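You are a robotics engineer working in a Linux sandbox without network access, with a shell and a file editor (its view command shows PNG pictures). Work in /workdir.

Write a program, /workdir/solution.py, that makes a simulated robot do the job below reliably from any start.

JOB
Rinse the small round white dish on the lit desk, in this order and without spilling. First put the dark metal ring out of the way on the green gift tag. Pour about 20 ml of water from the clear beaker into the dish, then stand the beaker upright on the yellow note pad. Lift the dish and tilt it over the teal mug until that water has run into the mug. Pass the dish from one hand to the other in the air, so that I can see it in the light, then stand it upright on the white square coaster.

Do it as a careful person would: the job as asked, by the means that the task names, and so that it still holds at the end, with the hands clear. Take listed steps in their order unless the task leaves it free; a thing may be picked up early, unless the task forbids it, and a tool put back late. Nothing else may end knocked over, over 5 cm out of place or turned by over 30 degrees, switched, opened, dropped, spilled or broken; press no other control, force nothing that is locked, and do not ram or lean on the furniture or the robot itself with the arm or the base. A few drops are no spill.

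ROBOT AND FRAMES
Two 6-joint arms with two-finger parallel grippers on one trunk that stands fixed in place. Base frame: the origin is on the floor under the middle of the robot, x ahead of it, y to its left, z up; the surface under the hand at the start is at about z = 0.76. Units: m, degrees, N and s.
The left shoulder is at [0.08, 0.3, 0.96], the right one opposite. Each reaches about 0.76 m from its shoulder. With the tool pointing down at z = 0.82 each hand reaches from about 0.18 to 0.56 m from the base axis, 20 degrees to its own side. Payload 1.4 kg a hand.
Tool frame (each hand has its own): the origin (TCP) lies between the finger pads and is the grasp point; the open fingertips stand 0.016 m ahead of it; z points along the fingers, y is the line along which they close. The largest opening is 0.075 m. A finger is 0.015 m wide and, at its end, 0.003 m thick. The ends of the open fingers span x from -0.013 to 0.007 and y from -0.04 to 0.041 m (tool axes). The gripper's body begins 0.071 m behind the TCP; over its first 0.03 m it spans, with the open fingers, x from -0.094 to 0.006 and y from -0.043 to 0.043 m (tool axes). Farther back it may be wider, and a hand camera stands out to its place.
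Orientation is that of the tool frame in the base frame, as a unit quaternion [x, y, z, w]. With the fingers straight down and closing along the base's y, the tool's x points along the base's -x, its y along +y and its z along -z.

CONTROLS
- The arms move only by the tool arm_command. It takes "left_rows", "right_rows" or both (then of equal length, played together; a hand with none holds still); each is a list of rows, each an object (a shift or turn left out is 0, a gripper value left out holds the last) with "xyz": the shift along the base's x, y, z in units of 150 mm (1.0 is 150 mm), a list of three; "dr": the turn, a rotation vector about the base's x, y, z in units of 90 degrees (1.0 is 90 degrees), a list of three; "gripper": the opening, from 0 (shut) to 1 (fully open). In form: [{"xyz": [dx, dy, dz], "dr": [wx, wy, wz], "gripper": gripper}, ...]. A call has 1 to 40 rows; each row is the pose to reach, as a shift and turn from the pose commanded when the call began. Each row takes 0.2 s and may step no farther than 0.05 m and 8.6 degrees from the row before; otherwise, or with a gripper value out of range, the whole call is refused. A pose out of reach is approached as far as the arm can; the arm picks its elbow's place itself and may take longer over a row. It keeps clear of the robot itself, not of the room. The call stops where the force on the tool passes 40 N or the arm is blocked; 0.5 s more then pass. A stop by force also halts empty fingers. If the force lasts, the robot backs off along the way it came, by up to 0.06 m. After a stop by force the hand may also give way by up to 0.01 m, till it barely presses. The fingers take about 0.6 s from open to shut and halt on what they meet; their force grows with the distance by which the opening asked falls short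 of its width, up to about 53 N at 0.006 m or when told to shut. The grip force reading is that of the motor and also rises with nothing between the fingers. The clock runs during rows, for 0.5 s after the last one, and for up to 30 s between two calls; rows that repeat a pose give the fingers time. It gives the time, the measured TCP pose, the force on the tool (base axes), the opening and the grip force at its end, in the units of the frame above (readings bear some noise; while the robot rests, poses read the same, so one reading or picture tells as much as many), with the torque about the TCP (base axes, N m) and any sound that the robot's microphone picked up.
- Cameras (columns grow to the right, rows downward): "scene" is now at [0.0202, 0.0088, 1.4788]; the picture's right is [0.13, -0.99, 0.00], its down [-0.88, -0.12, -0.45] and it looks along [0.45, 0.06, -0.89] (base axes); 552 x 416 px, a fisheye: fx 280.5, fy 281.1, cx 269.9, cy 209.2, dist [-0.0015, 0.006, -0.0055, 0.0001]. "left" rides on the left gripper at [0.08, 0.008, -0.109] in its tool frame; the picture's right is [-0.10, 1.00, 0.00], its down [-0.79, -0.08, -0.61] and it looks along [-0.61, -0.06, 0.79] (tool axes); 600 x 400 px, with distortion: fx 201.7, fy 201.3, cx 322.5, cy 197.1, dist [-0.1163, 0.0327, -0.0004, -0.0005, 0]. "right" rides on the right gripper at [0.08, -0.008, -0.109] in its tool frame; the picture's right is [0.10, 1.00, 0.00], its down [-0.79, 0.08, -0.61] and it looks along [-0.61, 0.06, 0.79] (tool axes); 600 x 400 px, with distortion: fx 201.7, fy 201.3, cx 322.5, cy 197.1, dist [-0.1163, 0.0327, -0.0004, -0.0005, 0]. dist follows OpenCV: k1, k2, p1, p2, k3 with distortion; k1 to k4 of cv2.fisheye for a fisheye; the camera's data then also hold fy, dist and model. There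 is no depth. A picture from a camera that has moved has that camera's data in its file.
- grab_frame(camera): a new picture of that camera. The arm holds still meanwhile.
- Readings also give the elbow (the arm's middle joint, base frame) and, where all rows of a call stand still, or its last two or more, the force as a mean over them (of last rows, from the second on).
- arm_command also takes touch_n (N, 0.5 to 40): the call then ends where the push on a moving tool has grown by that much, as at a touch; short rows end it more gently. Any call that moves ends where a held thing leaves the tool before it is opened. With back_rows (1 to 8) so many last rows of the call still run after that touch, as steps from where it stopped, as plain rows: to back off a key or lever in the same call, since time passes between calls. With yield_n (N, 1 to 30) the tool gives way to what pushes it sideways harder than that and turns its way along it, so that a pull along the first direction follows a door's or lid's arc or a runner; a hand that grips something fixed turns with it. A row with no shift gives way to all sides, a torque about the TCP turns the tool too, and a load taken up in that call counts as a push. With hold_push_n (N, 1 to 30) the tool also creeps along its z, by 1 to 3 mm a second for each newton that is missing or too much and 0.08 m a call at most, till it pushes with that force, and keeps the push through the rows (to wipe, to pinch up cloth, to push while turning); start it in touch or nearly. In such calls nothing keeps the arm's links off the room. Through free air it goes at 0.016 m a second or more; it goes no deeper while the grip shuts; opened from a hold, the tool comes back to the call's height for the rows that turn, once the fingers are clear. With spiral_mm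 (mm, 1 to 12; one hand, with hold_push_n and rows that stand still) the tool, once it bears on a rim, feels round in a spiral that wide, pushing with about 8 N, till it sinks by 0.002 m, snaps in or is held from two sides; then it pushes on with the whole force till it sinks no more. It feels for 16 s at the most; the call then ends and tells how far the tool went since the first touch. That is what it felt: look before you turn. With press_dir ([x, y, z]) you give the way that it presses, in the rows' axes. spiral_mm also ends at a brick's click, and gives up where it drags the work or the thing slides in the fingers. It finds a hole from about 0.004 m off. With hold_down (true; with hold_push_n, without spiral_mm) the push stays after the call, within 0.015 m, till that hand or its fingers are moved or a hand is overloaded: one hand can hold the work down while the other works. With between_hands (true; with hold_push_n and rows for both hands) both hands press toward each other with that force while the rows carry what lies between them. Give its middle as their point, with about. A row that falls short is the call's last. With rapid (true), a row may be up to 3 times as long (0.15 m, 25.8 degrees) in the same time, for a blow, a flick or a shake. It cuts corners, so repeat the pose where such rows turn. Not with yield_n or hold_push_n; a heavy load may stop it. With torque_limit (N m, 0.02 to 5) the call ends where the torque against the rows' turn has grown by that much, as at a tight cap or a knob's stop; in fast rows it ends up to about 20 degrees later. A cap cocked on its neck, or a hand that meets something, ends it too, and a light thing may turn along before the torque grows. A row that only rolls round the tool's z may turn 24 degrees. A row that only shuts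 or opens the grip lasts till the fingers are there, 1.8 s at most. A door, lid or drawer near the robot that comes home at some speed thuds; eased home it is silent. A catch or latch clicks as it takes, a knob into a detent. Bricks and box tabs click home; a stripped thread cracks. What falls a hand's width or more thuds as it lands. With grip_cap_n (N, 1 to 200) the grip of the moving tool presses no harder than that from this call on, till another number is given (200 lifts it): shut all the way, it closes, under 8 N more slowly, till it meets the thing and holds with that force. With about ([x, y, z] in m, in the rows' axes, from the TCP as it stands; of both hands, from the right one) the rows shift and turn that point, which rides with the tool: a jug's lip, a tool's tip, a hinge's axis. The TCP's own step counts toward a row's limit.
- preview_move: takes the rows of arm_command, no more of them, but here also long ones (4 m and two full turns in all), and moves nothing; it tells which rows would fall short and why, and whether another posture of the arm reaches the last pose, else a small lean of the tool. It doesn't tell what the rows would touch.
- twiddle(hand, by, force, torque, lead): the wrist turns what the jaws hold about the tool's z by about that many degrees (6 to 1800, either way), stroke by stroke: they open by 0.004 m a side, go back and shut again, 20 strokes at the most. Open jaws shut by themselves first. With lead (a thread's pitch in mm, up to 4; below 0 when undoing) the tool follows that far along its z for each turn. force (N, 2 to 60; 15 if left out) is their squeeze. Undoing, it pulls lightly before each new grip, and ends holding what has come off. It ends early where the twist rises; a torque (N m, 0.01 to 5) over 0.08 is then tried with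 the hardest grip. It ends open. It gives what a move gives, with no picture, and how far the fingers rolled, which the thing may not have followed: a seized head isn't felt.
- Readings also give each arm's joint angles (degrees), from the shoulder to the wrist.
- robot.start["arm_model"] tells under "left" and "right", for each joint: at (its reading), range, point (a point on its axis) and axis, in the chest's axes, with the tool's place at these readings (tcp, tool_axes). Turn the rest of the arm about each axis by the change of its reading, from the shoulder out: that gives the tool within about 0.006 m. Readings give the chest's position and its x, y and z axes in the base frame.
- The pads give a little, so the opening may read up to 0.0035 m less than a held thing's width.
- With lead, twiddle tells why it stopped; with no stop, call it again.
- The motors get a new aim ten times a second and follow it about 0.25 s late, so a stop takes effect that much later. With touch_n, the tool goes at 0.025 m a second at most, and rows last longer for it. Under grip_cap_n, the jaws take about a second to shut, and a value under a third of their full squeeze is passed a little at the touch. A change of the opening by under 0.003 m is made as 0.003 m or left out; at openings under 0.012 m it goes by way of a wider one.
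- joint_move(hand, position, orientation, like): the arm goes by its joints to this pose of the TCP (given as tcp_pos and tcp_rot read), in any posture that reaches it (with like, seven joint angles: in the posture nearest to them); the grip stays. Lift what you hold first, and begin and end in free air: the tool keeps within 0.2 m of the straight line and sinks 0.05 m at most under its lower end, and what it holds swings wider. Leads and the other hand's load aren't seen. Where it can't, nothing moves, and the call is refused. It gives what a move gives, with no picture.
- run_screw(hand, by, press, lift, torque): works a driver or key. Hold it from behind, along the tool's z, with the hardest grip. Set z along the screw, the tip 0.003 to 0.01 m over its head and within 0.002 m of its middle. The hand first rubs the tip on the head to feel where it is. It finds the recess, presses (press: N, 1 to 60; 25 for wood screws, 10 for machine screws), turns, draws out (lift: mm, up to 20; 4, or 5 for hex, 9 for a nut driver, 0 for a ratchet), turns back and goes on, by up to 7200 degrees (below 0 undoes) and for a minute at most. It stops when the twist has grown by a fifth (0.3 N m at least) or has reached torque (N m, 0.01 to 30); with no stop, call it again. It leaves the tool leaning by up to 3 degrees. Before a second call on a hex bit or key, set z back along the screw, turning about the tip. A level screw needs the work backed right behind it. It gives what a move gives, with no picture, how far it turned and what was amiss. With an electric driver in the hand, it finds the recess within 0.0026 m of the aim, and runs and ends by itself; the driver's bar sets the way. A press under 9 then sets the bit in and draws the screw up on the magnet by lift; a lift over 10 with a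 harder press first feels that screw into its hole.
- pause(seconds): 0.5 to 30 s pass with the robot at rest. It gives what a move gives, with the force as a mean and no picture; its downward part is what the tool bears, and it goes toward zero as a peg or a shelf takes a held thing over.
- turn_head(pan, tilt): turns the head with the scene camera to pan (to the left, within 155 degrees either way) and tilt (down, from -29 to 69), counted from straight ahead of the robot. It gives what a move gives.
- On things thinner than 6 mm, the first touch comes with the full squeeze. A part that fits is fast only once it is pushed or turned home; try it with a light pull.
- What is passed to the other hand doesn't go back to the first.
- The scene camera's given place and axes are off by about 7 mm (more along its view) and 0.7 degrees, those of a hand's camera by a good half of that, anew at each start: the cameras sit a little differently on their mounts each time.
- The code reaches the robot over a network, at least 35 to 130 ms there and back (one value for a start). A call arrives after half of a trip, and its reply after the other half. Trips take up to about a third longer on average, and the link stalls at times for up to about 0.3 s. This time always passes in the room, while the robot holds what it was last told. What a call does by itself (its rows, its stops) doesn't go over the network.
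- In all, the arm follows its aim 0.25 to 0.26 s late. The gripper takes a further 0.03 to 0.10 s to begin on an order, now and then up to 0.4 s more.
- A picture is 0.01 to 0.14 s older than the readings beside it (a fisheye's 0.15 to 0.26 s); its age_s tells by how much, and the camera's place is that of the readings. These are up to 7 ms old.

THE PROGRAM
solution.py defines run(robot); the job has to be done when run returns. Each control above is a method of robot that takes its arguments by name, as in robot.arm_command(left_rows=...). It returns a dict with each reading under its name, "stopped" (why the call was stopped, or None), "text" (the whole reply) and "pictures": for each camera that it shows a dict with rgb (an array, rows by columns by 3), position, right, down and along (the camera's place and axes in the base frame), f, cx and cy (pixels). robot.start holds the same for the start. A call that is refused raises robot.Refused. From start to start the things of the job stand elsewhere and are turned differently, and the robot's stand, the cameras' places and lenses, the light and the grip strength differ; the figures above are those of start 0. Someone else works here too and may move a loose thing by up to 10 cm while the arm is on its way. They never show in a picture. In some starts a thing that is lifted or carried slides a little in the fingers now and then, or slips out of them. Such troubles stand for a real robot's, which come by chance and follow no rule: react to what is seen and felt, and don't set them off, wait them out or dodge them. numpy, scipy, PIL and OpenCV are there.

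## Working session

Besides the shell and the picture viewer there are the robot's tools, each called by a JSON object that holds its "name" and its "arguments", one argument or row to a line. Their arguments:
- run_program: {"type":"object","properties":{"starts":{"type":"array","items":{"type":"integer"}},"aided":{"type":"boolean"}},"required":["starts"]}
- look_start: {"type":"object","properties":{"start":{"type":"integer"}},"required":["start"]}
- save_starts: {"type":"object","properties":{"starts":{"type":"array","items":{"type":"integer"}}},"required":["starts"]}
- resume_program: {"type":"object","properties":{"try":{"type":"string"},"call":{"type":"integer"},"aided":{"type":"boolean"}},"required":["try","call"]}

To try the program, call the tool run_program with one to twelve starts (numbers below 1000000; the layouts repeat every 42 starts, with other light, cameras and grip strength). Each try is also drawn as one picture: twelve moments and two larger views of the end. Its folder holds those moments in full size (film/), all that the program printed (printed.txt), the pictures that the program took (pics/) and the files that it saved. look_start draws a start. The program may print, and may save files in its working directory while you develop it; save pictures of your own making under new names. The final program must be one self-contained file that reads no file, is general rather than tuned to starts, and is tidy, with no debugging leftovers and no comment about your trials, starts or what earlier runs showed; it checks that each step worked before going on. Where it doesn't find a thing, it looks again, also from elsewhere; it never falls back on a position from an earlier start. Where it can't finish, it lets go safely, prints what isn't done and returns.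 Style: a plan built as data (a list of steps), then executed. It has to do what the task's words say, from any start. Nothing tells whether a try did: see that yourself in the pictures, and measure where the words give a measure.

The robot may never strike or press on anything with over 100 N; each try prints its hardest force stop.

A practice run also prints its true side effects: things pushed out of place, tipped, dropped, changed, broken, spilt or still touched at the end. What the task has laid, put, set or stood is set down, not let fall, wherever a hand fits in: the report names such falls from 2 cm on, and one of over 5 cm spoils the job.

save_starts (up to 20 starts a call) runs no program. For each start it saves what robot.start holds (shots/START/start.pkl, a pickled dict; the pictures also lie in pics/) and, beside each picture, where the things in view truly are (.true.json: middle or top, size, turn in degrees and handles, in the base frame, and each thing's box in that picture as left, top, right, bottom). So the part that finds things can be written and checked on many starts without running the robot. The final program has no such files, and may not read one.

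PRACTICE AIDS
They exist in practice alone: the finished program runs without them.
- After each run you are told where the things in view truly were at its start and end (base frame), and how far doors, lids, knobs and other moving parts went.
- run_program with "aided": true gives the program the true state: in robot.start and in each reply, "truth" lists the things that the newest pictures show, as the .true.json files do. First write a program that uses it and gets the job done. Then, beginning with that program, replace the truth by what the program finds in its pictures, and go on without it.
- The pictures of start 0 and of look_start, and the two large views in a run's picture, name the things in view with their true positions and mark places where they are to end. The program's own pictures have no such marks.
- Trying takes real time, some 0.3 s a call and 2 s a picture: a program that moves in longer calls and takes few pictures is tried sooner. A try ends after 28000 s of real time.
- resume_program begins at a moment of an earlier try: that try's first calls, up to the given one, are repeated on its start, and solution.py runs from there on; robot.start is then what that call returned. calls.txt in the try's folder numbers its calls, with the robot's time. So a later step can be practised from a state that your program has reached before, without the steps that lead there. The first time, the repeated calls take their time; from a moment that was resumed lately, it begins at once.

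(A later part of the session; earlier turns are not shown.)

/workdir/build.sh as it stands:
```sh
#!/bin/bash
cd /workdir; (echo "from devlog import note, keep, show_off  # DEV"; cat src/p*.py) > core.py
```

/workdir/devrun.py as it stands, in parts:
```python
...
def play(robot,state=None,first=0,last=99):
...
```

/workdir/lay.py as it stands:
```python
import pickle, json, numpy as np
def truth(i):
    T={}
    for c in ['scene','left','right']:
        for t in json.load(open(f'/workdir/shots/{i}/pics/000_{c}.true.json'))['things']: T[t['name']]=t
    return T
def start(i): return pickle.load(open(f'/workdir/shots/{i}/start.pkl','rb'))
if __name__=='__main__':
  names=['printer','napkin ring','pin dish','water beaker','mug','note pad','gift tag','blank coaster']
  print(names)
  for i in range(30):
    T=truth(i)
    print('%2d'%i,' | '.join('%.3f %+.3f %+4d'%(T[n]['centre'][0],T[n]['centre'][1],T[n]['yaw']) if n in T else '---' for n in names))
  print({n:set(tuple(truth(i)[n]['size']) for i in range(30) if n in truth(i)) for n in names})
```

```bash
cd /workdir && ./build.sh && (python offl.py > v/offl.txt 2>&1 & python t18.py > v/t18.txt 2>&1; wait); cat v/offl.txt v/t18.txt
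```

```text
 0 | ring left  pitch 46 z 0.024 head  -28 pick 0.05 put 1.56 off  7.3 head   -0 | beaker left  pitch 28 z 0.065 head   -3 pick 1.28 put 0.09 off  0.0 head   -9 1.3s
 1 | ring left  pitch 42 z 0.023 head   12 pick 1.30 put 1.09 off  7.3 head  -20 | beaker left  pitch 28 z 0.065 head   -8 pick 1.30 put 0.07 off  0.0 head  -22 1.3s
 2 | ring right pitch 52 z 0.024 head   39 pick 0.02 put 0.21 off  0.0 head   33 | beaker left  pitch 28 z 0.065 head   -3 pick 1.28 put 0.09 off  0.0 head   -9 1.2s
 3 | ring right pitch 46 z 0.024 head   38 pick 0.03 put 0.22 off  0.0 head   38 | beaker left  pitch 28 z 0.065 head   -2 pick 1.43 put 0.09 off  0.0 head  -19 1.5s
 4 | ring left  pitch 46 z 0.024 head  -28 pick 0.05 put 0.95 off  7.3 head   -9 | beaker left  pitch 28 z 0.065 head   -3 pick 1.28 put 0.07 off  0.0 head  -18 1.3s
 5 | ring left  pitch 46 z 0.024 head    3 pick 1.17 put 0.19 off  0.0 head  -25 | beaker left  pitch 28 z 0.065 head    0 pick 1.45 put 0.07 off  0.0 head  -25 1.5s
 6 | ring right pitch 42 z 0.023 head   29 pick 0.03 put 2.08 off 16.6 head   33 | beaker right pitch 28 z 0.065 head   42 pick 1.11 put 0.20 off  0.0 head   18 1.4s
 7 | ring left  pitch 46 z 0.024 head  -27 pick 0.07 put 0.28 off  0.0 head  -32 | beaker left  pitch 28 z 0.065 head   10 pick 1.52 put 0.07 off  0.0 head  -23 1.5s
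 8 | ring left  pitch 52 z 0.024 head  -32 pick 0.09 put 0.32 off  0.0 head  -37 | beaker left  pitch 28 z 0.065 head   -2 pick 1.43 put 0.13 off  0.0 head  -10 1.6s
 9 | ring right pitch 46 z 0.024 head   43 pick 0.44 put 1.00 off  0.0 head   73 | beaker left  pitch 28 z 0.065 head  -13 pick 1.39 put 0.13 off  0.0 head  -10 1.6s
10 | ring left  pitch 42 z 0.023 head   27 pick 2.64 put 1.16 off  0.0 head  -31 | beaker left  pitch 28 z 0.065 head  -29 pick 1.14 put 0.07 off  0.0 head  -23 1.3s
11 | ring left  pitch 42 z 0.023 head  -28 pick 0.05 put 6.17 off 30.7 head  -23 | beaker left  pitch 28 z 0.065 head   -3 pick 1.28 put 0.09 off  0.0 head   -9 1.2s
12 | ring right pitch 46 z 0.024 head   43 pick 0.32 put 0.46 off  7.3 head   29 | beaker left  pitch 28 z 0.065 head  -20 pick 1.34 put 0.20 off  0.0 head   -9 1.6s
13 | ring left  pitch 46 z 0.024 head  -27 pick 0.07 put 0.57 off  0.0 head  -10 | beaker right pitch 28 z 0.065 head   53 pick 1.11 put 0.38 off  1.4 head   22 1.6s
14 | ring right pitch 39 z 0.023 head   14 pick 0.56 put 4.23 off 16.6 head   23 | beaker left  pitch 28 z 0.065 head  -35 pick 1.13 put 0.07 off  0.0 head  -28 1.4s
15 | ring right pitch 42 z 0.023 head   19 pick 2.18 put 1.25 off  7.3 head   24 | beaker left  pitch 28 z 0.065 head  -30 pick 1.15 put 0.13 off  0.0 head   -8 1.3s
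16 | ring right pitch 46 z 0.024 head    8 pick 1.90 put 0.55 off  0.0 head   59 | beaker left  pitch 28 z 0.065 head    3 pick 1.53 put 0.10 off  1.0 head  -10 1.4s
17 | ring right pitch 52 z 0.024 head   29 pick 0.02 put 0.20 off  0.0 head   33 | beaker right pitch 28 z 0.065 head   42 pick 1.11 put 0.20 off  0.0 head   18 1.3s
18 | ring right pitch 42 z 0.023 head   39 pick 0.11 put 2.31 off 16.6 head   22 | beaker left  pitch 28 z 0.065 head  -16 pick 1.30 put 0.13 off  0.0 head   -8 1.1s
19 | ring right pitch 46 z 0.024 head   39 pick 0.17 put 0.24 off  0.0 head   33 | beaker left  pitch 28 z 0.065 head  -20 pick 1.27 put 0.13 off  0.0 head   -8 1.2s
20 | ring left  pitch 46 z 0.024 head  -28 pick 0.05 put 0.77 off  7.3 head  -28 | beaker left  pitch 28 z 0.065 head   -3 pick 1.28 put 0.09 off  0.0 head   -9 1.1s
21 | ring left  pitch 46 z 0.024 head  -28 pick 0.05 put 0.98 off  7.3 head   -5 | beaker left  pitch 28 z 0.065 head   -3 pick 1.28 put 0.09 off  0.0 head   -9 1.3s
22 | ring right pitch 46 z 0.024 head    4 pick 0.53 put 0.68 off  0.0 head   63 | beaker left  pitch 28 z 0.055 head  -24 pick 1.97 put 8.94 off  1.4 head   18 1.3s
23 | ring left  pitch 52 z 0.024 head   13 pick 1.33 put 0.31 off  0.0 head   -2 | beaker left  pitch 28 z 0.065 head  -64 pick 1.65 put 0.07 off  0.0 head  -21 1.3s
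24 | ring left  pitch 46 z 0.024 head   18 pick 3.47 put 0.93 off  0.0 head    6 | beaker left  pitch 28 z 0.065 head  -14 pick 1.40 put 0.07 off  0.0 head  -30 1.3s
25 | ring left  pitch 46 z 0.024 head   13 pick 1.69 put 0.49 off  0.0 head  -27 | beaker left  pitch 28 z 0.065 head    3 pick 1.54 put 0.07 off  0.0 head  -23 1.4s
26 | ring right pitch 42 z 0.023 head   34 pick 0.07 put 1.16 off  0.0 head   39 | beaker left  pitch 28 z 0.065 head  -28 pick 1.16 put 0.13 off  0.0 head   -8 1.4s
27 | ring right pitch 46 z 0.024 head   58 pick 0.35 put 0.59 off  7.3 head   36 | beaker left  pitch 28 z 0.065 head  -13 pick 1.36 put 0.09 off  0.0 head  -18 1.5s
28 | ring left  pitch 46 z 0.024 head  -32 pick 0.11 put 0.99 off  7.3 head   13 | beaker left  pitch 28 z 0.065 head   -2 pick 1.43 put 0.13 off  0.0 head  -10 1.6s
29 | ring right pitch 46 z 0.024 head   31 pick 0.02 put 0.76 off  7.3 head   41 | beaker left  pitch 28 z 0.065 head  -21 pick 1.11 put 0.09 off  1.0 head  -12 1.1s
 0 dish l pitch 48 cam -1 total 1.92 2.5s | tip 0.6 hd -132 side -80 | pass 1.1 at 0.47 tilt   0 give  -90 take   80 pitch 46 | put 0.3 off  0 lean  0
 1 dish l pitch 45 cam -1 total 3.00 7.4s | tip 0.4 hd -127 side -60 | pass 1.9 at 0.47 tilt   0 give -110 take   60 pitch 47 | put 1.2 off  0 lean  0
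 2 dish r pitch 48 cam  1 total 3.76 7.7s | tip 0.6 hd  -53 side -60 | pass 2.9 at 0.47 tilt -20 give   96 take  -51 pitch 47 | put 1.0 off 11 lean  0
 3 dish l pitch 48 cam -1 total 1.67 4.6s | tip 0.6 hd -140 side -80 | pass 0.9 at 0.42 tilt   0 give  -90 take   80 pitch 46 | put 0.1 off  0 lean  0
 4 dish l pitch 48 cam -1 total 2.20 2.7s | tip 0.6 hd -132 side -80 | pass 1.4 at 0.47 tilt   0 give  -90 take   80 pitch 46 | put 0.6 off  0 lean  0
 5 dish l pitch 45 cam -1 total 6.67 9.3s | tip 3.9 hd -120 side -80 | pass 2.0 at 0.42 tilt  -0 give -120 take   60 pitch 47 | put 1.3 off  0 lean  0
 6 dish r pitch 45 cam  1 total 4.78 3.1s | tip 1.4 hd  -62 side -80 | pass 2.7 at 0.47 tilt   0 give  110 take  -60 pitch 48 | put 2.0 off  8 lean  8
 7 dish l pitch 45 cam -1 total 3.00 8.1s | tip 0.3 hd -130 side -60 | pass 2.0 at 0.42 tilt  -0 give -120 take   60 pitch 48 | put 1.3 off  7 lean  0
 8 dish r pitch 48 cam  1 total 1.96 4.4s | tip 0.4 hd  101 side  60 | pass 1.0 at 0.42 tilt  -0 give  100 take  -70 pitch 47 | put 0.2 off  0 lean  0
 9 dish r pitch 48 cam  1 total 2.19 5.6s | tip 0.4 hd  101 side  60 | pass 1.2 at 0.42 tilt  -0 give  100 take  -70 pitch 47 | put 0.4 off  0 lean  0
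10 dish l pitch 45 cam -1 total 2.83 5.6s | tip 0.3 hd -131 side -60 | pass 1.8 at 0.47 tilt   0 give -110 take   60 pitch 47 | put 1.0 off  0 lean  0
11 dish l pitch 48 cam -1 total 1.73 3.9s | tip 0.6 hd -132 side -80 | pass 1.0 at 0.47 tilt   0 give  -90 take   80 pitch 46 | put 0.1 off  0 lean  0
12 dish r pitch 48 cam  1 total 1.64 2.4s | tip 0.3 hd   81 side  60 | pass 0.9 at 0.42 tilt   0 give  100 take  -70 pitch 48 | put 0.2 off  0 lean  0
13 dish r pitch 45 cam  1 total 2.43 4.2s | tip 0.9 hd  -44 side -80 | pass 0.8 at 0.42 tilt   0 give   90 take  -80 pitch 48 | put 0.1 off  0 lean  0
14 dish l pitch 48 cam -1 total 2.29 2.6s | tip 0.6 hd -141 side -80 | pass 1.5 at 0.47 tilt   0 give  -90 take   80 pitch 48 | put 0.9 off 11 lean  0
15 dish l pitch 48 cam -1 total 2.13 3.9s | tip 0.6 hd -137 side -80 | pass 1.3 at 0.47 tilt   0 give  -90 take   80 pitch 46 | put 0.5 off  7 lean  0
16 dish l pitch 45 cam -1 total 2.58 4.1s | tip 0.2 hd -125 side -40 | pass 1.6 at 0.42 tilt  -0 give -120 take   60 pitch 48 | put 0.9 off  0 lean  0
17 dish l pitch 45 cam -1 total 2.55 5.1s | tip 0.5 hd -141 side -80 | pass 1.4 at 0.47 tilt  -0 give -110 take   60 pitch 47 | put 0.6 off  0 lean  0
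18 dish r pitch 48 cam  1 total 1.93 3.7s | tip 0.3 hd   98 side  60 | pass 1.4 at 0.47 tilt   0 give   90 take  -90 pitch 46 | put 0.6 off 11 lean  0
19 dish l pitch 48 cam -1 total 2.04 3.6s | tip 0.6 hd -137 side -80 | pass 1.3 at 0.47 tilt   0 give  -90 take   80 pitch 46 | put 0.4 off  7 lean  0
20 dish r pitch 45 cam  1 total 4.15 6.5s | tip 0.2 hd  102 side  40 | pass 2.8 at 0.47 tilt  -0 give   90 take  -80 pitch 48 | put 2.0 off 17 lean  0
21 dish l pitch 45 cam -1 total 2.50 7.0s | tip 0.3 hd -127 side -60 | pass 1.5 at 0.47 tilt   0 give -110 take   60 pitch 47 | put 0.7 off  0 lean  0
22 dish r pitch 48 cam -1 total 2.29 4.3s | tip 0.5 hd  -69 side -60 | pass 1.5 at 0.47 tilt   0 give   60 take -100 pitch 46 | put 0.2 off  0 lean  0
23 dish l pitch 45 cam -1 total 2.92 3.9s | tip 0.4 hd -140 side -40 | pass 1.8 at 0.42 tilt  -0 give -120 take   50 pitch 46 | put 0.8 off  0 lean  0
24 dish l pitch 45 cam -1 total 2.70 6.0s | tip 0.4 hd -145 side -40 | pass 1.6 at 0.42 tilt   0 give -120 take   60 pitch 48 | put 0.9 off 11 lean  0
25 dish l pitch 45 cam -1 total 2.64 8.0s | tip 0.2 hd -125 side -40 | pass 1.7 at 0.42 tilt  -0 give -120 take   60 pitch 47 | put 1.0 off  0 lean  0
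26 dish r pitch 45 cam  1 total 2.27 5.0s | tip 0.2 hd   93 side  40 | pass 1.3 at 0.47 tilt  -0 give  110 take  -60 pitch 47 | put 0.5 off  7 lean  0
27 dish l pitch 48 cam -1 total 2.75 7.0s | tip 0.7 hd -125 side -80 | pass 1.9 at 0.42 tilt   0 give -100 take   70 pitch 47 | put 0.9 off  0 lean  0
28 dish r pitch 48 cam  1 total 2.03 3.7s | tip 0.6 hd  -59 side -60 | pass 1.2 at 0.42 tilt   0 give  100 take  -70 pitch 47 | put 0.3 off  0 lean  0
29 dish l pitch 45 cam -1 total 3.43 4.0s | tip 0.6 hd -133 side -80 | pass 2.1 at 0.52 tilt   0 give -100 take   80 pitch 46 | put 1.3 off  7 lean  0
```

```bash
cd /workdir && cat > solution.py <<'E'
import sys; sys.path.insert(0,'/workdir')
from devrun import *
def run(robot): play(robot)
E
cat devlog.py; cat dv.py; cat t23.py
```

```text
import numpy as np, cv2, pickle, os, time
np.set_printoptions(precision=4,suppress=True,linewidth=220)
class D: f=None; n=0; quiet=False; job=None; t0=time.time()
def note(*a):
    if D.quiet: return
    if D.f is None: D.f=open('log.txt','w')
    print(*a,file=D.f,flush=True)
def show_off(A,B):
    import core
    s,r=core.difference(B,A); return (s*1000).round(1),r.round(1)
def keep(tag,view,items,hand=None,extra=None):
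    if D.quiet: return
    import core
    D.n+=1; name='k%03d_%s'%(D.n,tag); im=view.rgb[:,:,::-1].copy(); s=2
    e=cv2.morphologyEx(view.clear,cv2.MORPH_GRADIENT,np.ones((2,2),np.uint8))>0; im[e]=(255,120,0)
    b=cv2.resize(im,None,fx=s,fy=s,interpolation=cv2.INTER_CUBIC)
    for it in items:
        n,T=it[:2]; col=it[2] if len(it)>2 else (255,0,255)
        for o in (core.outlines_of(n,core.carry(core.inverse(T),view.eye)) if isinstance(n,str) else n):
            for u in o.drawn(view,T)[0]: cv2.circle(b,tuple(int(c) for c in np.clip((u+.5)*s*8,-1e5,1e5)),9,col,-1,cv2.LINE_AA,3)
    if hand is not None: b=b[::-1,::-1]
    cv2.imwrite(name+'.jpg',b,[cv2.IMWRITE_JPEG_QUALITY,90])
    v=view.copy(); v._shades={}; v.log=None
    pickle.dump(dict(view=v.__dict__,items=[i[:2] for i in items if isinstance(i[0],str)],extra=extra,hand=None if hand is None else dict(name=hand.name,pose=hand.pose,mount=hand.mount,gap=hand.gap,load=hand.load,things=dict(hand.job.room.things))),open(name+'.pkl','wb'))
    note('  >',name)
from core import *
import core, pickle, glob, json
from mont import mont
from lay import start, truth
np.set_printoptions(precision=4,suppress=True,linewidth=200)
NAMES={'ring':'napkin ring','dish':'pin dish','beaker':'water beaker','mug':'mug','tag':'gift tag','pad':'note pad','coaster':'blank coaster'}
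def tpose(t): return pose([t['centre'][0],t['centre'][1],t['foot_top_z'][0]],turn(UP*t['yaw']))
def nominal_mount(h):
    s=1 if h=='left' else -1
    A=np.array([[-.0975*s,.9952,0],[0,0,0],[-.609,-.0597*s,.791]]); A[1]=np.cross(A[2],A[0])
    return pose([.08,.008*s,-.1091],Rotation.from_matrix(A.T).as_matrix())
def calib(pics,h,gap=.075):
    vs=[View(p) for p in pics]
    for v in vs: v.pose=nominal_mount(h)
    o=finger_outlines(h,gap); G=grid(*[span(.012,.0015)]*3); sc=sum(search_outline(v,o,np.eye(4),G) for v in vs)
    T,q,_=fit_outline(vs,lambda e:o,pose(G[sc.argmax()]),[.004]*3+[.3]*3); return inverse(T)@nominal_mount(h),q
def show(v,items,s=2,crop=None,gamma=False,mask=False):
    im=v.rgb[:,:,::-1].copy()
    if gamma: im=np.uint8(np.sqrt(im/255)*255)
    if mask: im[v.clear==0]=im[v.clear==0]*[.6,.6,.6]+[70,0,0]
    x0,y0=0,0
    if crop is not None: x0,y0,w,h=[int(c) for c in crop]; x0=min(max(x0,0),im.shape[1]-w); y0=min(max(y0,0),im.shape[0]-h); im=im[y0:y0+h,x0:x0+w]
    b=cv2.resize(im,None,fx=s,fy=s,interpolation=cv2.INTER_CUBIC)
    for it in items:
        n,T=it[:2]; col=it[2] if len(it)>2 else (255,0,255)
        for o in (outlines_of(n,carry(inverse(T),v.eye)) if isinstance(n,str) else n):
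            for u in o.drawn(v,T)[0]: cv2.circle(b,tuple(np.int32(np.clip(((u-[x0,y0])+.5)*s*8,-1e5,1e5))),8,col,-1,cv2.LINE_AA,3)
    return b
def save(ims,cols,labels=None): cv2.imwrite('/workdir/v/m.png',mont(ims,cols,1,labels))
def load(run,n): return pickle.load(open(glob.glob('/workdir/runs/%03d_*/s%02d_*.pkl'%(run,n))[0],'rb'))
def kload(run,n):
    d=pickle.load(open(glob.glob('/workdir/runs/%03d_*/k%03d_*.pkl'%(run,n))[0],'rb')); v=View.__new__(View); v.__dict__.update(d['view']); v.log=np.log(v.rgb.astype(np.float32)+12); d['view']=v; return d
def zoom(v,c,w,h,s,flip=True,stretch=None,items=()):
    im=show(v,items,s,(c[0]-w//2,c[1]-h//2,w,h))
    if stretch: lo,hi=stretch; im=np.uint8(np.clip((im.astype(float)-lo)*255/(hi-lo),0,255))
    return im[::-1,::-1].copy() if flip else im
def kl(run,st,n):
    d=pickle.load(open(glob.glob('/workdir/runs/%03d_start%d/k%03d_*.pkl'%(run,st,n))[0],'rb')); v=View.__new__(View); v.__dict__.update(d['view']); v.log=np.log(v.rgb.astype(np.float32)+12); d['view']=v; return d
def jpgs(run,st,ns,cols=2,s=0.5):
    fs=[glob.glob('/workdir/runs/%03d_start%d/k%03d_*.jpg'%(run,st,n))[0] for n in ns]
    save([cv2.resize(cv2.imread(f),None,fx=s,fy=s,interpolation=cv2.INTER_AREA) for f in fs],cols,[f.split('/')[-1][:-4] for f in fs])
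def topdown(v,centre,heading,z=DESK_Z,half=.13,res=.0005,gain=1):
    a=span(half,res); P=grid(a,a); h=heading_vec(heading); l=np.cross(UP,h)
    W=vec(*centre[:2],z)+P[:,1:2]*h-P[:,:1]*l
    im=v.sample(v.rgb,v.pixels(W)).reshape(len(a),len(a),3)[:,:,::-1].copy(); im=np.uint8(np.clip(im*float(gain),0,255)); n=len(a)//2
    for k in range(-12,13): cv2.line(im,(n+int(k*.01/res),n-3-3*(k%5==0)),(n+int(k*.01/res),n+3+3*(k%5==0)),(255,0,0),1)
    return im
from dv import *
import sys,re
ims=[];lab=[]
for a in sys.argv[1:]:
    r,st=map(int,a.split(':')); dr='runs/%03d_start%d/'%(r,st)
    job=pickle.load(open(dr+'state_4.pkl','rb')); D=job.place('dish'); log=open(dr+'log.txt').read()
    m=re.findall(r'pour plan \S+ (\S+)',log); hd=facing(job.holder('beaker'),D)+(float(m[-1]) if m else -50)
    n=int(sorted(glob.glob(dr+'k*_gauge.pkl'))[-2].split('/k')[1][:3]); v=kl(r,st,n)['view']
    ims.append(zoom(v,v.pixels(D-.02*heading_vec(hd)),190,130,2)); lab.append(a+' '+' '.join(re.findall(r'POURED (\S+)',log))+' of '+re.findall(r' ml (\S+)',log)[0])
save(ims,min(len(ims),4),lab)
```

{"name": "run_program", "arguments": {
  "starts": [3,8,11,22]
}}

```text
start 3: the program ran to its end; ended at 237 s after 134 calls; force stops 0; side effects: none; picture: runs/016_start3/film.png
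truly, at the start (base frame, m): napkin ring middle [0.42, -0.02, 0.773], turned -90.0 degrees; gift tag middle [0.548, -0.009, 0.761], turned -70.0 degrees; water beaker middle [0.42, 0.12, 0.815], turned -90.0 degrees; pin dish middle [0.42, -0.02, 0.773], turned -90.0 degrees; note pad middle [0.515, 0.085, 0.766], turned 83.0 degrees; mug middle [0.401, -0.215, 0.807], turned -176.0 degrees; blank coaster middle [0.655, -0.022, 0.762], turned -179.0 degrees; copy paper stack middle [0.537, 0.31, 0.776], turned -90.0 degrees; desk light switch middle [0.588, -0.208, 0.866], slid to 0.012 (shut 0.0, open 0.012); bookplate middle [0.5, -0.45, 0.761], turned -94.0 degrees; printer test page button middle [0.63, 0.415, 0.912], slid to -0.0 (shut 0.0, open 0.002); printer power button middle [0.63, 0.445, 0.912], slid to -0.0 (shut 0.0, open 0.002); desk top drawer middle [0.547, 0.173, 0.663], slid to 0.0 (shut 0.0, open 0.368); printer middle [0.611, 0.31, 0.834], turned -90.0 degrees; stapler head middle [0.468, -0.59, 0.808], turned to -0.0 degrees (shut 0.0, open 12.0); stapler middle [0.47, -0.59, 0.78], turned -90.0 degrees
truly, at the end (base frame, m): napkin ring middle [0.551, -0.006, 0.77], turned -93.0 degrees; gift tag middle [0.548, -0.009, 0.761], turned -70.0 degrees; water beaker middle [0.517, 0.085, 0.827], turned -116.0 degrees; pin dish middle [0.65, -0.022, 0.777], turned 163.0 degrees; note pad middle [0.515, 0.085, 0.766], turned 83.0 degrees; mug middle [0.401, -0.215, 0.807], turned -176.0 degrees; blank coaster middle [0.655, -0.022, 0.762], turned -179.0 degrees; bookplate middle [0.5, -0.45, 0.761], turned -94.0 degrees; copy paper stack middle [0.537, 0.31, 0.776], turned -90.0 degrees; stapler head middle [0.468, -0.59, 0.808], turned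 to -0.0 degrees (shut 0.0, open 12.0); stapler middle [0.47, -0.59, 0.78], turned -90.0 degrees; printer test page button middle [0.63, 0.415, 0.912], slid to -0.0 (shut 0.0, open 0.002); desk light switch middle [0.588, -0.208, 0.866], slid to 0.012 (shut 0.0, open 0.012); printer power button middle [0.63, 0.445, 0.912], slid to -0.0 (shut 0.0, open 0.002); hole punch lever middle [0.487, -0.72, 0.883], turned to -0.0 degrees (shut 0.0, open 32.0)
truly, parts that move: desk light switch slides from 0 (shut) to 12 (open) mm: 12 at the start, 12 to 12 on the way, 12 at the end; printer test page button slides from 0 (shut) to 2 (open) mm: -0 at the start, -0 to -0 on the way, -0 at the end; printer power button slides from 0 (shut) to 2 (open) mm: -0 at the start, -0 to -0 on the way, -0 at the end; desk top drawer slides from 0 (shut) to 368 (open) mm: 0 at the start, 0 to 0 on the way, 0 at the end; stapler head turns from 0 (shut) to 12 (open) degrees: -0 at the start, -0 to -0 on the way, -0 at the end; hole punch lever turns from 0 (shut) to 32 (open) degrees: -0 at the start, -0 to -0 on the way, -0 at the end; desk middle drawer slides from 0 (shut) to 368 (open) mm: 0 at the start, 0 to 0 on the way, 0 at the end; printer toner lid turns from 0 (shut) to 80 (open) degrees: -0 at the start, -0 to -0 on the way, -0 at the end

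start 8: the program ran to its end; ended at 257 s after 136 calls; force stops 0; side effects: none; picture: runs/016_start8/film.png
truly, at the start (base frame, m): napkin ring middle [0.42, -0.02, 0.773], turned -90.0 degrees; gift tag middle [0.624, 0.044, 0.761], turned 66.0 degrees; water beaker middle [0.42, 0.12, 0.815], turned -90.0 degrees; pin dish middle [0.42, -0.02, 0.773], turned -90.0 degrees; note pad middle [0.515, 0.115, 0.766], turned -90.0 degrees; mug middle [0.427, -0.179, 0.807], turned -130.0 degrees; blank coaster middle [0.614, -0.087, 0.762], turned -101.0 degrees; copy paper stack middle [0.537, 0.31, 0.776], turned -90.0 degrees; desk light switch middle [0.588, -0.208, 0.866], slid to 0.012 (shut 0.0, open 0.012); bookplate middle [0.5, -0.45, 0.761], turned -94.0 degrees; printer test page button middle [0.63, 0.415, 0.912], slid to -0.0 (shut 0.0, open 0.002); printer power button middle [0.63, 0.445, 0.912], slid to -0.0 (shut 0.0, open 0.002); desk top drawer middle [0.547, 0.173, 0.663], slid to 0.0 (shut 0.0, open 0.368); printer middle [0.611, 0.31, 0.834], turned -90.0 degrees; stapler head middle [0.468, -0.59, 0.808], turned to -0.0 degrees (shut 0.0, open 12.0); stapler middle [0.47, -0.59, 0.78], turned -90.0 degrees
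truly, at the end (base frame, m): napkin ring middle [0.627, 0.041, 0.77], turned -91.0 degrees; gift tag middle [0.624, 0.044, 0.761], turned 66.0 degrees; water beaker middle [0.512, 0.117, 0.827], turned -109.0 degrees; pin dish middle [0.612, -0.082, 0.777], turned 8.0 degrees; note pad middle [0.515, 0.115, 0.766], turned -90.0 degrees; mug middle [0.427, -0.179, 0.807], turned -130.0 degrees; blank coaster middle [0.614, -0.087, 0.762], turned -101.0 degrees; bookplate middle [0.5, -0.45, 0.761], turned -94.0 degrees; copy paper stack middle [0.537, 0.31, 0.776], turned -90.0 degrees; stapler head middle [0.468, -0.59, 0.808], turned to -0.0 degrees (shut 0.0, open 12.0); stapler middle [0.47, -0.59, 0.78], turned -90.0 degrees; desk light switch middle [0.588, -0.208, 0.866], slid to 0.012 (shut 0.0, open 0.012); printer test page button middle [0.63, 0.415, 0.912], slid to -0.0 (shut 0.0, open 0.002); printer power button middle [0.63, 0.445, 0.912], slid to -0.0 (shut 0.0, open 0.002); hole punch lever middle [0.487, -0.72, 0.883], turned to -0.0 degrees (shut 0.0, open 32.0)
truly, parts that move: desk light switch slides from 0 (shut) to 12 (open) mm: 12 at the start, 12 to 12 on the way, 12 at the end; printer test page button slides from 0 (shut) to 2 (open) mm: -0 at the start, -0 to -0 on the way, -0 at the end; printer power button slides from 0 (shut) to 2 (open) mm: -0 at the start, -0 to -0 on the way, -0 at the end; desk top drawer slides from 0 (shut) to 368 (open) mm: 0 at the start, 0 to 0 on the way, 0 at the end; stapler head turns from 0 (shut) to 12 (open) degrees: -0 at the start, -0 to -0 on the way, -0 at the end; hole punch lever turns from 0 (shut) to 32 (open) degrees: -0 at the start, -0 to -0 on the way, -0 at the end; desk middle drawer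 slides from 0 (shut) to 368 (open) mm: 0 at the start, 0 to 0 on the way, 0 at the end; printer toner lid turns from 0 (shut) to 80 (open) degrees: -0 at the start, -0 to -0 on the way, -0 at the end

start 11: the program ran to its end; ended at 231 s after 134 calls; force stops 0; side effects: none; picture: runs/016_start11/film.png
truly, at the start (base frame, m): napkin ring middle [0.47, 0.03, 0.773], turned -90.0 degrees; gift tag middle [0.715, 0.015, 0.761], turned 93.0 degrees; water beaker middle [0.47, 0.17, 0.815], turned -90.0 degrees; pin dish middle [0.47, 0.03, 0.773], turned -90.0 degrees; note pad middle [0.565, 0.165, 0.766], turned -90.0 degrees; mug middle [0.501, -0.151, 0.807], turned -35.0 degrees; blank coaster middle [0.601, 0.049, 0.762], turned 111.0 degrees; bookplate middle [0.55, -0.4, 0.761], turned -94.0 degrees; copy paper stack middle [0.587, 0.36, 0.776], turned -90.0 degrees; stapler head middle [0.518, -0.54, 0.808], turned to -0.0 degrees (shut 0.0, open 12.0); desk light switch middle [0.638, -0.158, 0.866], slid to 0.012 (shut 0.0, open 0.012); stapler middle [0.52, -0.54, 0.78], turned -90.0 degrees; desk top drawer middle [0.597, 0.223, 0.663], slid to 0.0 (shut 0.0, open 0.368); printer test page button middle [0.68, 0.465, 0.912], slid to -0.0 (shut 0.0, open 0.002); printer power button middle [0.68, 0.495, 0.912], slid to -0.0 (shut 0.0, open 0.002); printer middle [0.661, 0.36, 0.834], turned -90.0 degrees
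truly, at the end (base frame, m): napkin ring middle [0.687, 0.02, 0.77], turned -84.0 degrees; gift tag middle [0.715, 0.015, 0.761], turned 93.0 degrees; water beaker middle [0.566, 0.165, 0.827], turned -92.0 degrees; pin dish middle [0.597, 0.05, 0.777], turned 173.0 degrees; note pad middle [0.565, 0.165, 0.766], turned -90.0 degrees; mug middle [0.501, -0.151, 0.807], turned -35.0 degrees; blank coaster middle [0.601, 0.049, 0.762], turned 111.0 degrees; stapler head middle [0.518, -0.54, 0.808], turned to -0.0 degrees (shut 0.0, open 12.0); bookplate middle [0.55, -0.4, 0.761], turned -94.0 degrees; stapler middle [0.52, -0.54, 0.78], turned -90.0 degrees; copy paper stack middle [0.587, 0.36, 0.776], turned -90.0 degrees; hole punch lever middle [0.537, -0.67, 0.883], turned to -0.0 degrees (shut 0.0, open 32.0); printer test page button middle [0.68, 0.465, 0.912], slid to -0.0 (shut 0.0, open 0.002); desk light switch middle [0.638, -0.158, 0.866], slid to 0.012 (shut 0.0, open 0.012)
truly, parts that move: stapler head turns from 0 (shut) to 12 (open) degrees: -0 at the start, -0 to -0 on the way, -0 at the end; desk light switch slides from 0 (shut) to 12 (open) mm: 12 at the start, 12 to 12 on the way, 12 at the end; desk top drawer slides from 0 (shut) to 368 (open) mm: 0 at the start, 0 to 0 on the way, 0 at the end; printer test page button slides from 0 (shut) to 2 (open) mm: -0 at the start, -0 to -0 on the way, -0 at the end; printer power button slides from 0 (shut) to 2 (open) mm: -0 at the start, -0 to -0 on the way, -0 at the end; hole punch lever turns from 0 (shut) to 32 (open) degrees: -0 at the start, -0 to -0 on the way, -0 at the end; hole punch ram slides from 0 (shut) to 16 (open) mm: -0 at the start, -0 to -0 on the way, -0 at the end; desk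 middle drawer slides from 0 (shut) to 368 (open) mm: 0 at the start, 0 to 0 on the way, 0 at the end

start 22: the program ran to its end; ended at 355 s after 185 calls; force stops 0; side effects: beaker is still touched; picture: runs/016_start22/film.png
truly, at the start (base frame, m): napkin ring middle [0.47, -0.02, 0.773], turned -90.0 degrees; gift tag middle [0.583, 0.051, 0.761], turned -31.0 degrees; water beaker middle [0.47, 0.12, 0.815], turned -90.0 degrees; pin dish middle [0.47, -0.02, 0.773], turned -90.0 degrees; note pad middle [0.708, 0.085, 0.766], turned -170.0 degrees; mug middle [0.476, -0.152, 0.807], turned 127.0 degrees; blank coaster middle [0.622, -0.066, 0.762], turned -82.0 degrees; copy paper stack middle [0.587, 0.31, 0.776], turned -90.0 degrees; bookplate middle [0.55, -0.45, 0.761], turned -94.0 degrees; desk light switch middle [0.638, -0.208, 0.866], slid to 0.012 (shut 0.0, open 0.012); printer test page button middle [0.68, 0.415, 0.912], slid to -0.0 (shut 0.0, open 0.002); printer power button middle [0.68, 0.445, 0.912], slid to -0.0 (shut 0.0, open 0.002); stapler head middle [0.518, -0.59, 0.808], turned to -0.0 degrees (shut 0.0, open 12.0); desk top drawer middle [0.597, 0.173, 0.663], slid to 0.0 (shut 0.0, open 0.368); stapler middle [0.52, -0.59, 0.78], turned -90.0 degrees; folded glasses middle [0.48, 0.61, 0.781], turned -140.0 degrees
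truly, at the end (base frame, m): napkin ring middle [0.592, 0.047, 0.77], turned -55.0 degrees; gift tag middle [0.584, 0.051, 0.761], turned -31.0 degrees; water beaker middle [0.705, 0.085, 0.833], turned -39.0 degrees; pin dish middle [0.469, -0.02, 0.773], turned -90.0 degrees; note pad middle [0.708, 0.085, 0.766], turned -170.0 degrees; mug middle [0.476, -0.152, 0.807], turned 127.0 degrees; blank coaster middle [0.622, -0.066, 0.762], turned -82.0 degrees; printer middle [0.661, 0.31, 0.834], turned -90.0 degrees; desk top drawer middle [0.597, 0.173, 0.663], slid to 0.0 (shut 0.0, open 0.368); printer toner lid middle [0.808, 0.31, 0.914], turned to -0.0 degrees (shut 0.0, open 80.0); copy paper stack middle [0.587, 0.31, 0.776], turned -90.0 degrees; holiday letter middle [0.915, 0.215, 1.037], its own corners [[0.916, 0.32, 0.902], [0.916, 0.11, 0.902], [0.918, 0.11, 1.172], [0.918, 0.32, 1.172]], 11% lying open; printer test page button middle [0.68, 0.415, 0.912], slid to -0.0 (shut 0.0, open 0.002); bookplate middle [0.55, -0.45, 0.761], turned -94.0 degrees; printer power button middle [0.68, 0.445, 0.912], slid to -0.0 (shut 0.0, open 0.002); desk middle drawer middle [0.593, 0.173, 0.502], slid to 0.0 (shut 0.0, open 0.368)
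truly, parts that move: desk light switch slides from 0 (shut) to 12 (open) mm: 12 at the start, 12 to 12 on the way, 12 at the end; printer test page button slides from 0 (shut) to 2 (open) mm: -0 at the start, -0 to -0 on the way, -0 at the end; printer power button slides from 0 (shut) to 2 (open) mm: -0 at the start, -0 to -0 on the way, -0 at the end; stapler head turns from 0 (shut) to 12 (open) degrees: -0 at the start, -0 to -0 on the way, -0 at the end; desk top drawer slides from 0 (shut) to 368 (open) mm: 0 at the start, 0 to 0 on the way, 0 at the end; computer power button slides from 0 (shut) to 2 (open) mm: -0 at the start, -0 to -0 on the way, -0 at the end; desk middle drawer slides from 0 (shut) to 368 (open) mm: 0 at the start, 0 to 0 on the way, 0 at the end; printer toner lid turns from 0 (shut) to 80 (open) degrees: -0 at the start, -0 to -0 on the way, -0 at the end
Setback in 'pour 20 ml into the dish': the water's level doesn't show.
Setback in 'pour 20 ml into the dish': the water's level doesn't show.
Setback in 'pour 20 ml into the dish': the dish is not where it was.
Setback in 'pour 20 ml into the dish': the water's level doesn't show.
Setback in 'stand the beaker on the note pad': the pad is not where it was.
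Setback in 'stand the beaker on the note pad': the pad is not where it was.
Setback in 'stand the beaker on the note pad': the pad is not where it was.
Setback in 'stand the beaker on the note pad': the pad is not where it was.
Setback in 'stand the beaker on the note pad': the pad is not where it was.
Setback in 'stand the beaker on the note pad': the pad is not where it was.
gave up stand the beaker on the note pad
```

```bash
cd /workdir && for s in 3 8 11 22; do echo "#### $s"; grep -E "=====|== state|LEVEL|PULSE|POURED|SETBACK|MOVED|!!|pour plan" runs/016_start$s/log.txt | cut -c1-150; done
```

```text
#### 3
===== 0 find the things on the desk
== state 0 after call 5 real 6s
===== 1 set the left hand right by its camera
== state 1 after call 13 real 19s
===== 2 set the right hand right by its camera
== state 2 after call 21 real 35s
===== 3 put the ring on the gift tag
== state 3 after call 44 real 69s
===== 4 pour 20 ml into the dish
pour plan left -50.0 50.0
LEVEL 52.5 margin 0.72 ml 147.2 pool 0.0
LEVEL 52.7 margin 0.82 ml 148.0 pool 0.0
PULSE brim 60.6 tilt now 54.6 [5.2 5.7 6.3]
LEVEL 48.1 margin 0.55 ml 133.6 pool 12.9
POURED 12.9 trim -0.3
PULSE brim 62.5 tilt now 55.7 [4.8 5.3]
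LEVEL 45.6 margin 0.88 ml 126.0 pool 21.7
POURED 21.7 trim -0.8
== state 4 after call 74 real 149s
===== 5 stand the beaker on the note pad
== state 5 after call 86 real 167s
===== 6 empty the dish into the mug
== state 6 after call 106 real 227s
===== 7 pass the dish to the other hand
== state 7 after call 120 real 257s
===== 8 stand the dish on the coaster
== state 8 after call 133 real 283s
===== 9 check that everything stands in its place
== state 9 after call 134 real 284s
#### 8
===== 0 find the things on the desk
== state 0 after call 5 real 6s
===== 1 set the left hand right by its camera
== state 1 after call 13 real 20s
===== 2 set the right hand right by its camera
== state 2 after call 21 real 34s
===== 3 put the ring on the gift tag
== state 3 after call 43 real 73s
===== 4 pour 20 ml into the dish
pour plan left -50.0 50.0
LEVEL 44.3 margin 0.64 ml 121.9 pool 0.0
LEVEL 44.3 margin 0.63 ml 121.8 pool 0.0
PULSE brim 64.4 tilt now 58.2 [5.2 5.7 6.3]
LEVEL 40.1 margin 0.59 ml 108.9 pool 12.4
POURED 12.4 trim -0.3
PULSE brim 66.1 tilt now 60.0 [5.  5.6]
LEVEL 37.9 margin 0.64 ml 102.2 pool 19.0
POURED 19.0 trim -0.0
== state 4 after call 73 real 151s
===== 5 stand the beaker on the note pad
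== state 5 after call 85 real 168s
===== 6 empty the dish into the mug
== state 6 after call 105 real 231s
===== 7 pass the dish to the other hand
== state 7 after call 122 real 270s
===== 8 stand the dish on the coaster
== state 8 after call 135 real 293s
===== 9 check that everything stands in its place
== state 9 after call 136 real 294s
#### 11
===== 0 find the things on the desk
== state 0 after call 5 real 7s
===== 1 set the left hand right by its camera
== state 1 after call 13 real 20s
===== 2 set the right hand right by its camera
== state 2 after call 21 real 36s
===== 3 put the ring on the gift tag
== state 3 after call 46 real 75s
===== 4 pour 20 ml into the dish
pour plan left -60.0 50.0
LEVEL 55.6 margin 0.51 ml 157.2 pool 0.0
LEVEL 56.0 margin 0.64 ml 158.2 pool 0.0
PULSE brim 59.1 tilt now 52.7 [5.2 5.8 6.3]
LEVEL 52.5 margin 0.50 ml 147.4 pool 8.5
POURED 8.5 trim 0.5
PULSE brim 60.4 tilt now 53.9 [5.8 6.4 6.9]
LEVEL 48.8 margin 0.50 ml 135.8 pool 21.1
POURED 21.1 trim 0.3
== state 4 after call 74 real 153s
===== 5 stand the beaker on the note pad
== state 5 after call 86 real 171s
===== 6 empty the dish into the mug
== state 6 after call 105 real 226s
===== 7 pass the dish to the other hand
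== state 7 after call 121 real 258s
===== 8 stand the dish on the coaster
== state 8 after call 133 real 279s
===== 9 check that everything stands in its place
== state 9 after call 134 real 280s
#### 22
===== 0 find the things on the desk
== state 0 after call 5 real 6s
===== 1 set the left hand right by its camera
== state 1 after call 13 real 19s
===== 2 set the right hand right by its camera
== state 2 after call 21 real 36s
===== 3 put the ring on the gift tag
== state 3 after call 43 real 71s
===== 4 pour 20 ml into the dish
pour plan left -80.0 50.0
LEVEL 44.8 margin 0.06 ml 123.5 pool 0.0
LEVEL 44.9 margin 0.13 ml 123.8 pool 0.0
LEVEL 45.1 margin 0.18 ml 124.4 pool 0.0
LEVEL 45.2 margin 0.20 ml 124.5 pool 0.0
SETBACK pour 20 ml into the dish the water's level doesn't show
pour plan left -80.0 50.0
LEVEL 45.1 margin 0.11 ml 124.4 pool 0.0
LEVEL 45.1 margin 0.07 ml 124.4 pool 0.0
LEVEL 45.0 margin 0.14 ml 124.0 pool 0.0
LEVEL 45.1 margin 0.16 ml 124.3 pool 0.0
SETBACK pour 20 ml into the dish the water's level doesn't show
MOVED dish
pour plan left -80.0 50.0
LEVEL 44.8 margin 0.13 ml 123.4 pool 0.0
LEVEL 44.9 margin 0.05 ml 123.6 pool 0.0
LEVEL 44.9 margin 0.13 ml 123.6 pool 0.0
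SETBACK pour 20 ml into the dish the dish is not where it was
pour plan left -80.0 60.0
LEVEL 84.4 margin 0.12 ml 250.0 pool 0.0
LEVEL 45.1 margin 0.11 ml 124.4 pool 0.0
LEVEL 45.3 margin 0.09 ml 124.9 pool 0.0
LEVEL 45.1 margin 0.06 ml 124.2 pool 0.0
SETBACK pour 20 ml into the dish the water's level doesn't show
pour plan left -65.0 35.0
LEVEL 45.0 margin 0.15 ml 124.0 pool 0.0
LEVEL 44.9 margin 0.20 ml 123.6 pool 0.0
PULSE brim 64.1 tilt now 58.2 [5.2 5.7 6.3]
LEVEL 41.8 margin 0.49 ml 114.0 pool 11.2
POURED 11.2 trim -0.0
PULSE brim 65.7 tilt now 59.2 [5.7 6.3]
LEVEL 38.9 margin 0.29 ml 105.2 pool 22.8
POURED 22.8 trim -0.7
== state 4 after call 130 real 253s
===== 5 stand the beaker on the note pad
MOVED ring
SETBACK stand the beaker on the note pad the pad is not where it was
MOVED ring
MOVED pad
SETBACK stand the beaker on the note pad the pad is not where it was
MOVED pad
SETBACK stand the beaker on the note pad the pad is not where it was
MOVED pad
SETBACK stand the beaker on the note pad the pad is not where it was
MOVED pad
SETBACK stand the beaker on the note pad the pad is not where it was
MOVED pad
SETBACK stand the beaker on the note pad the pad is not where it was
```

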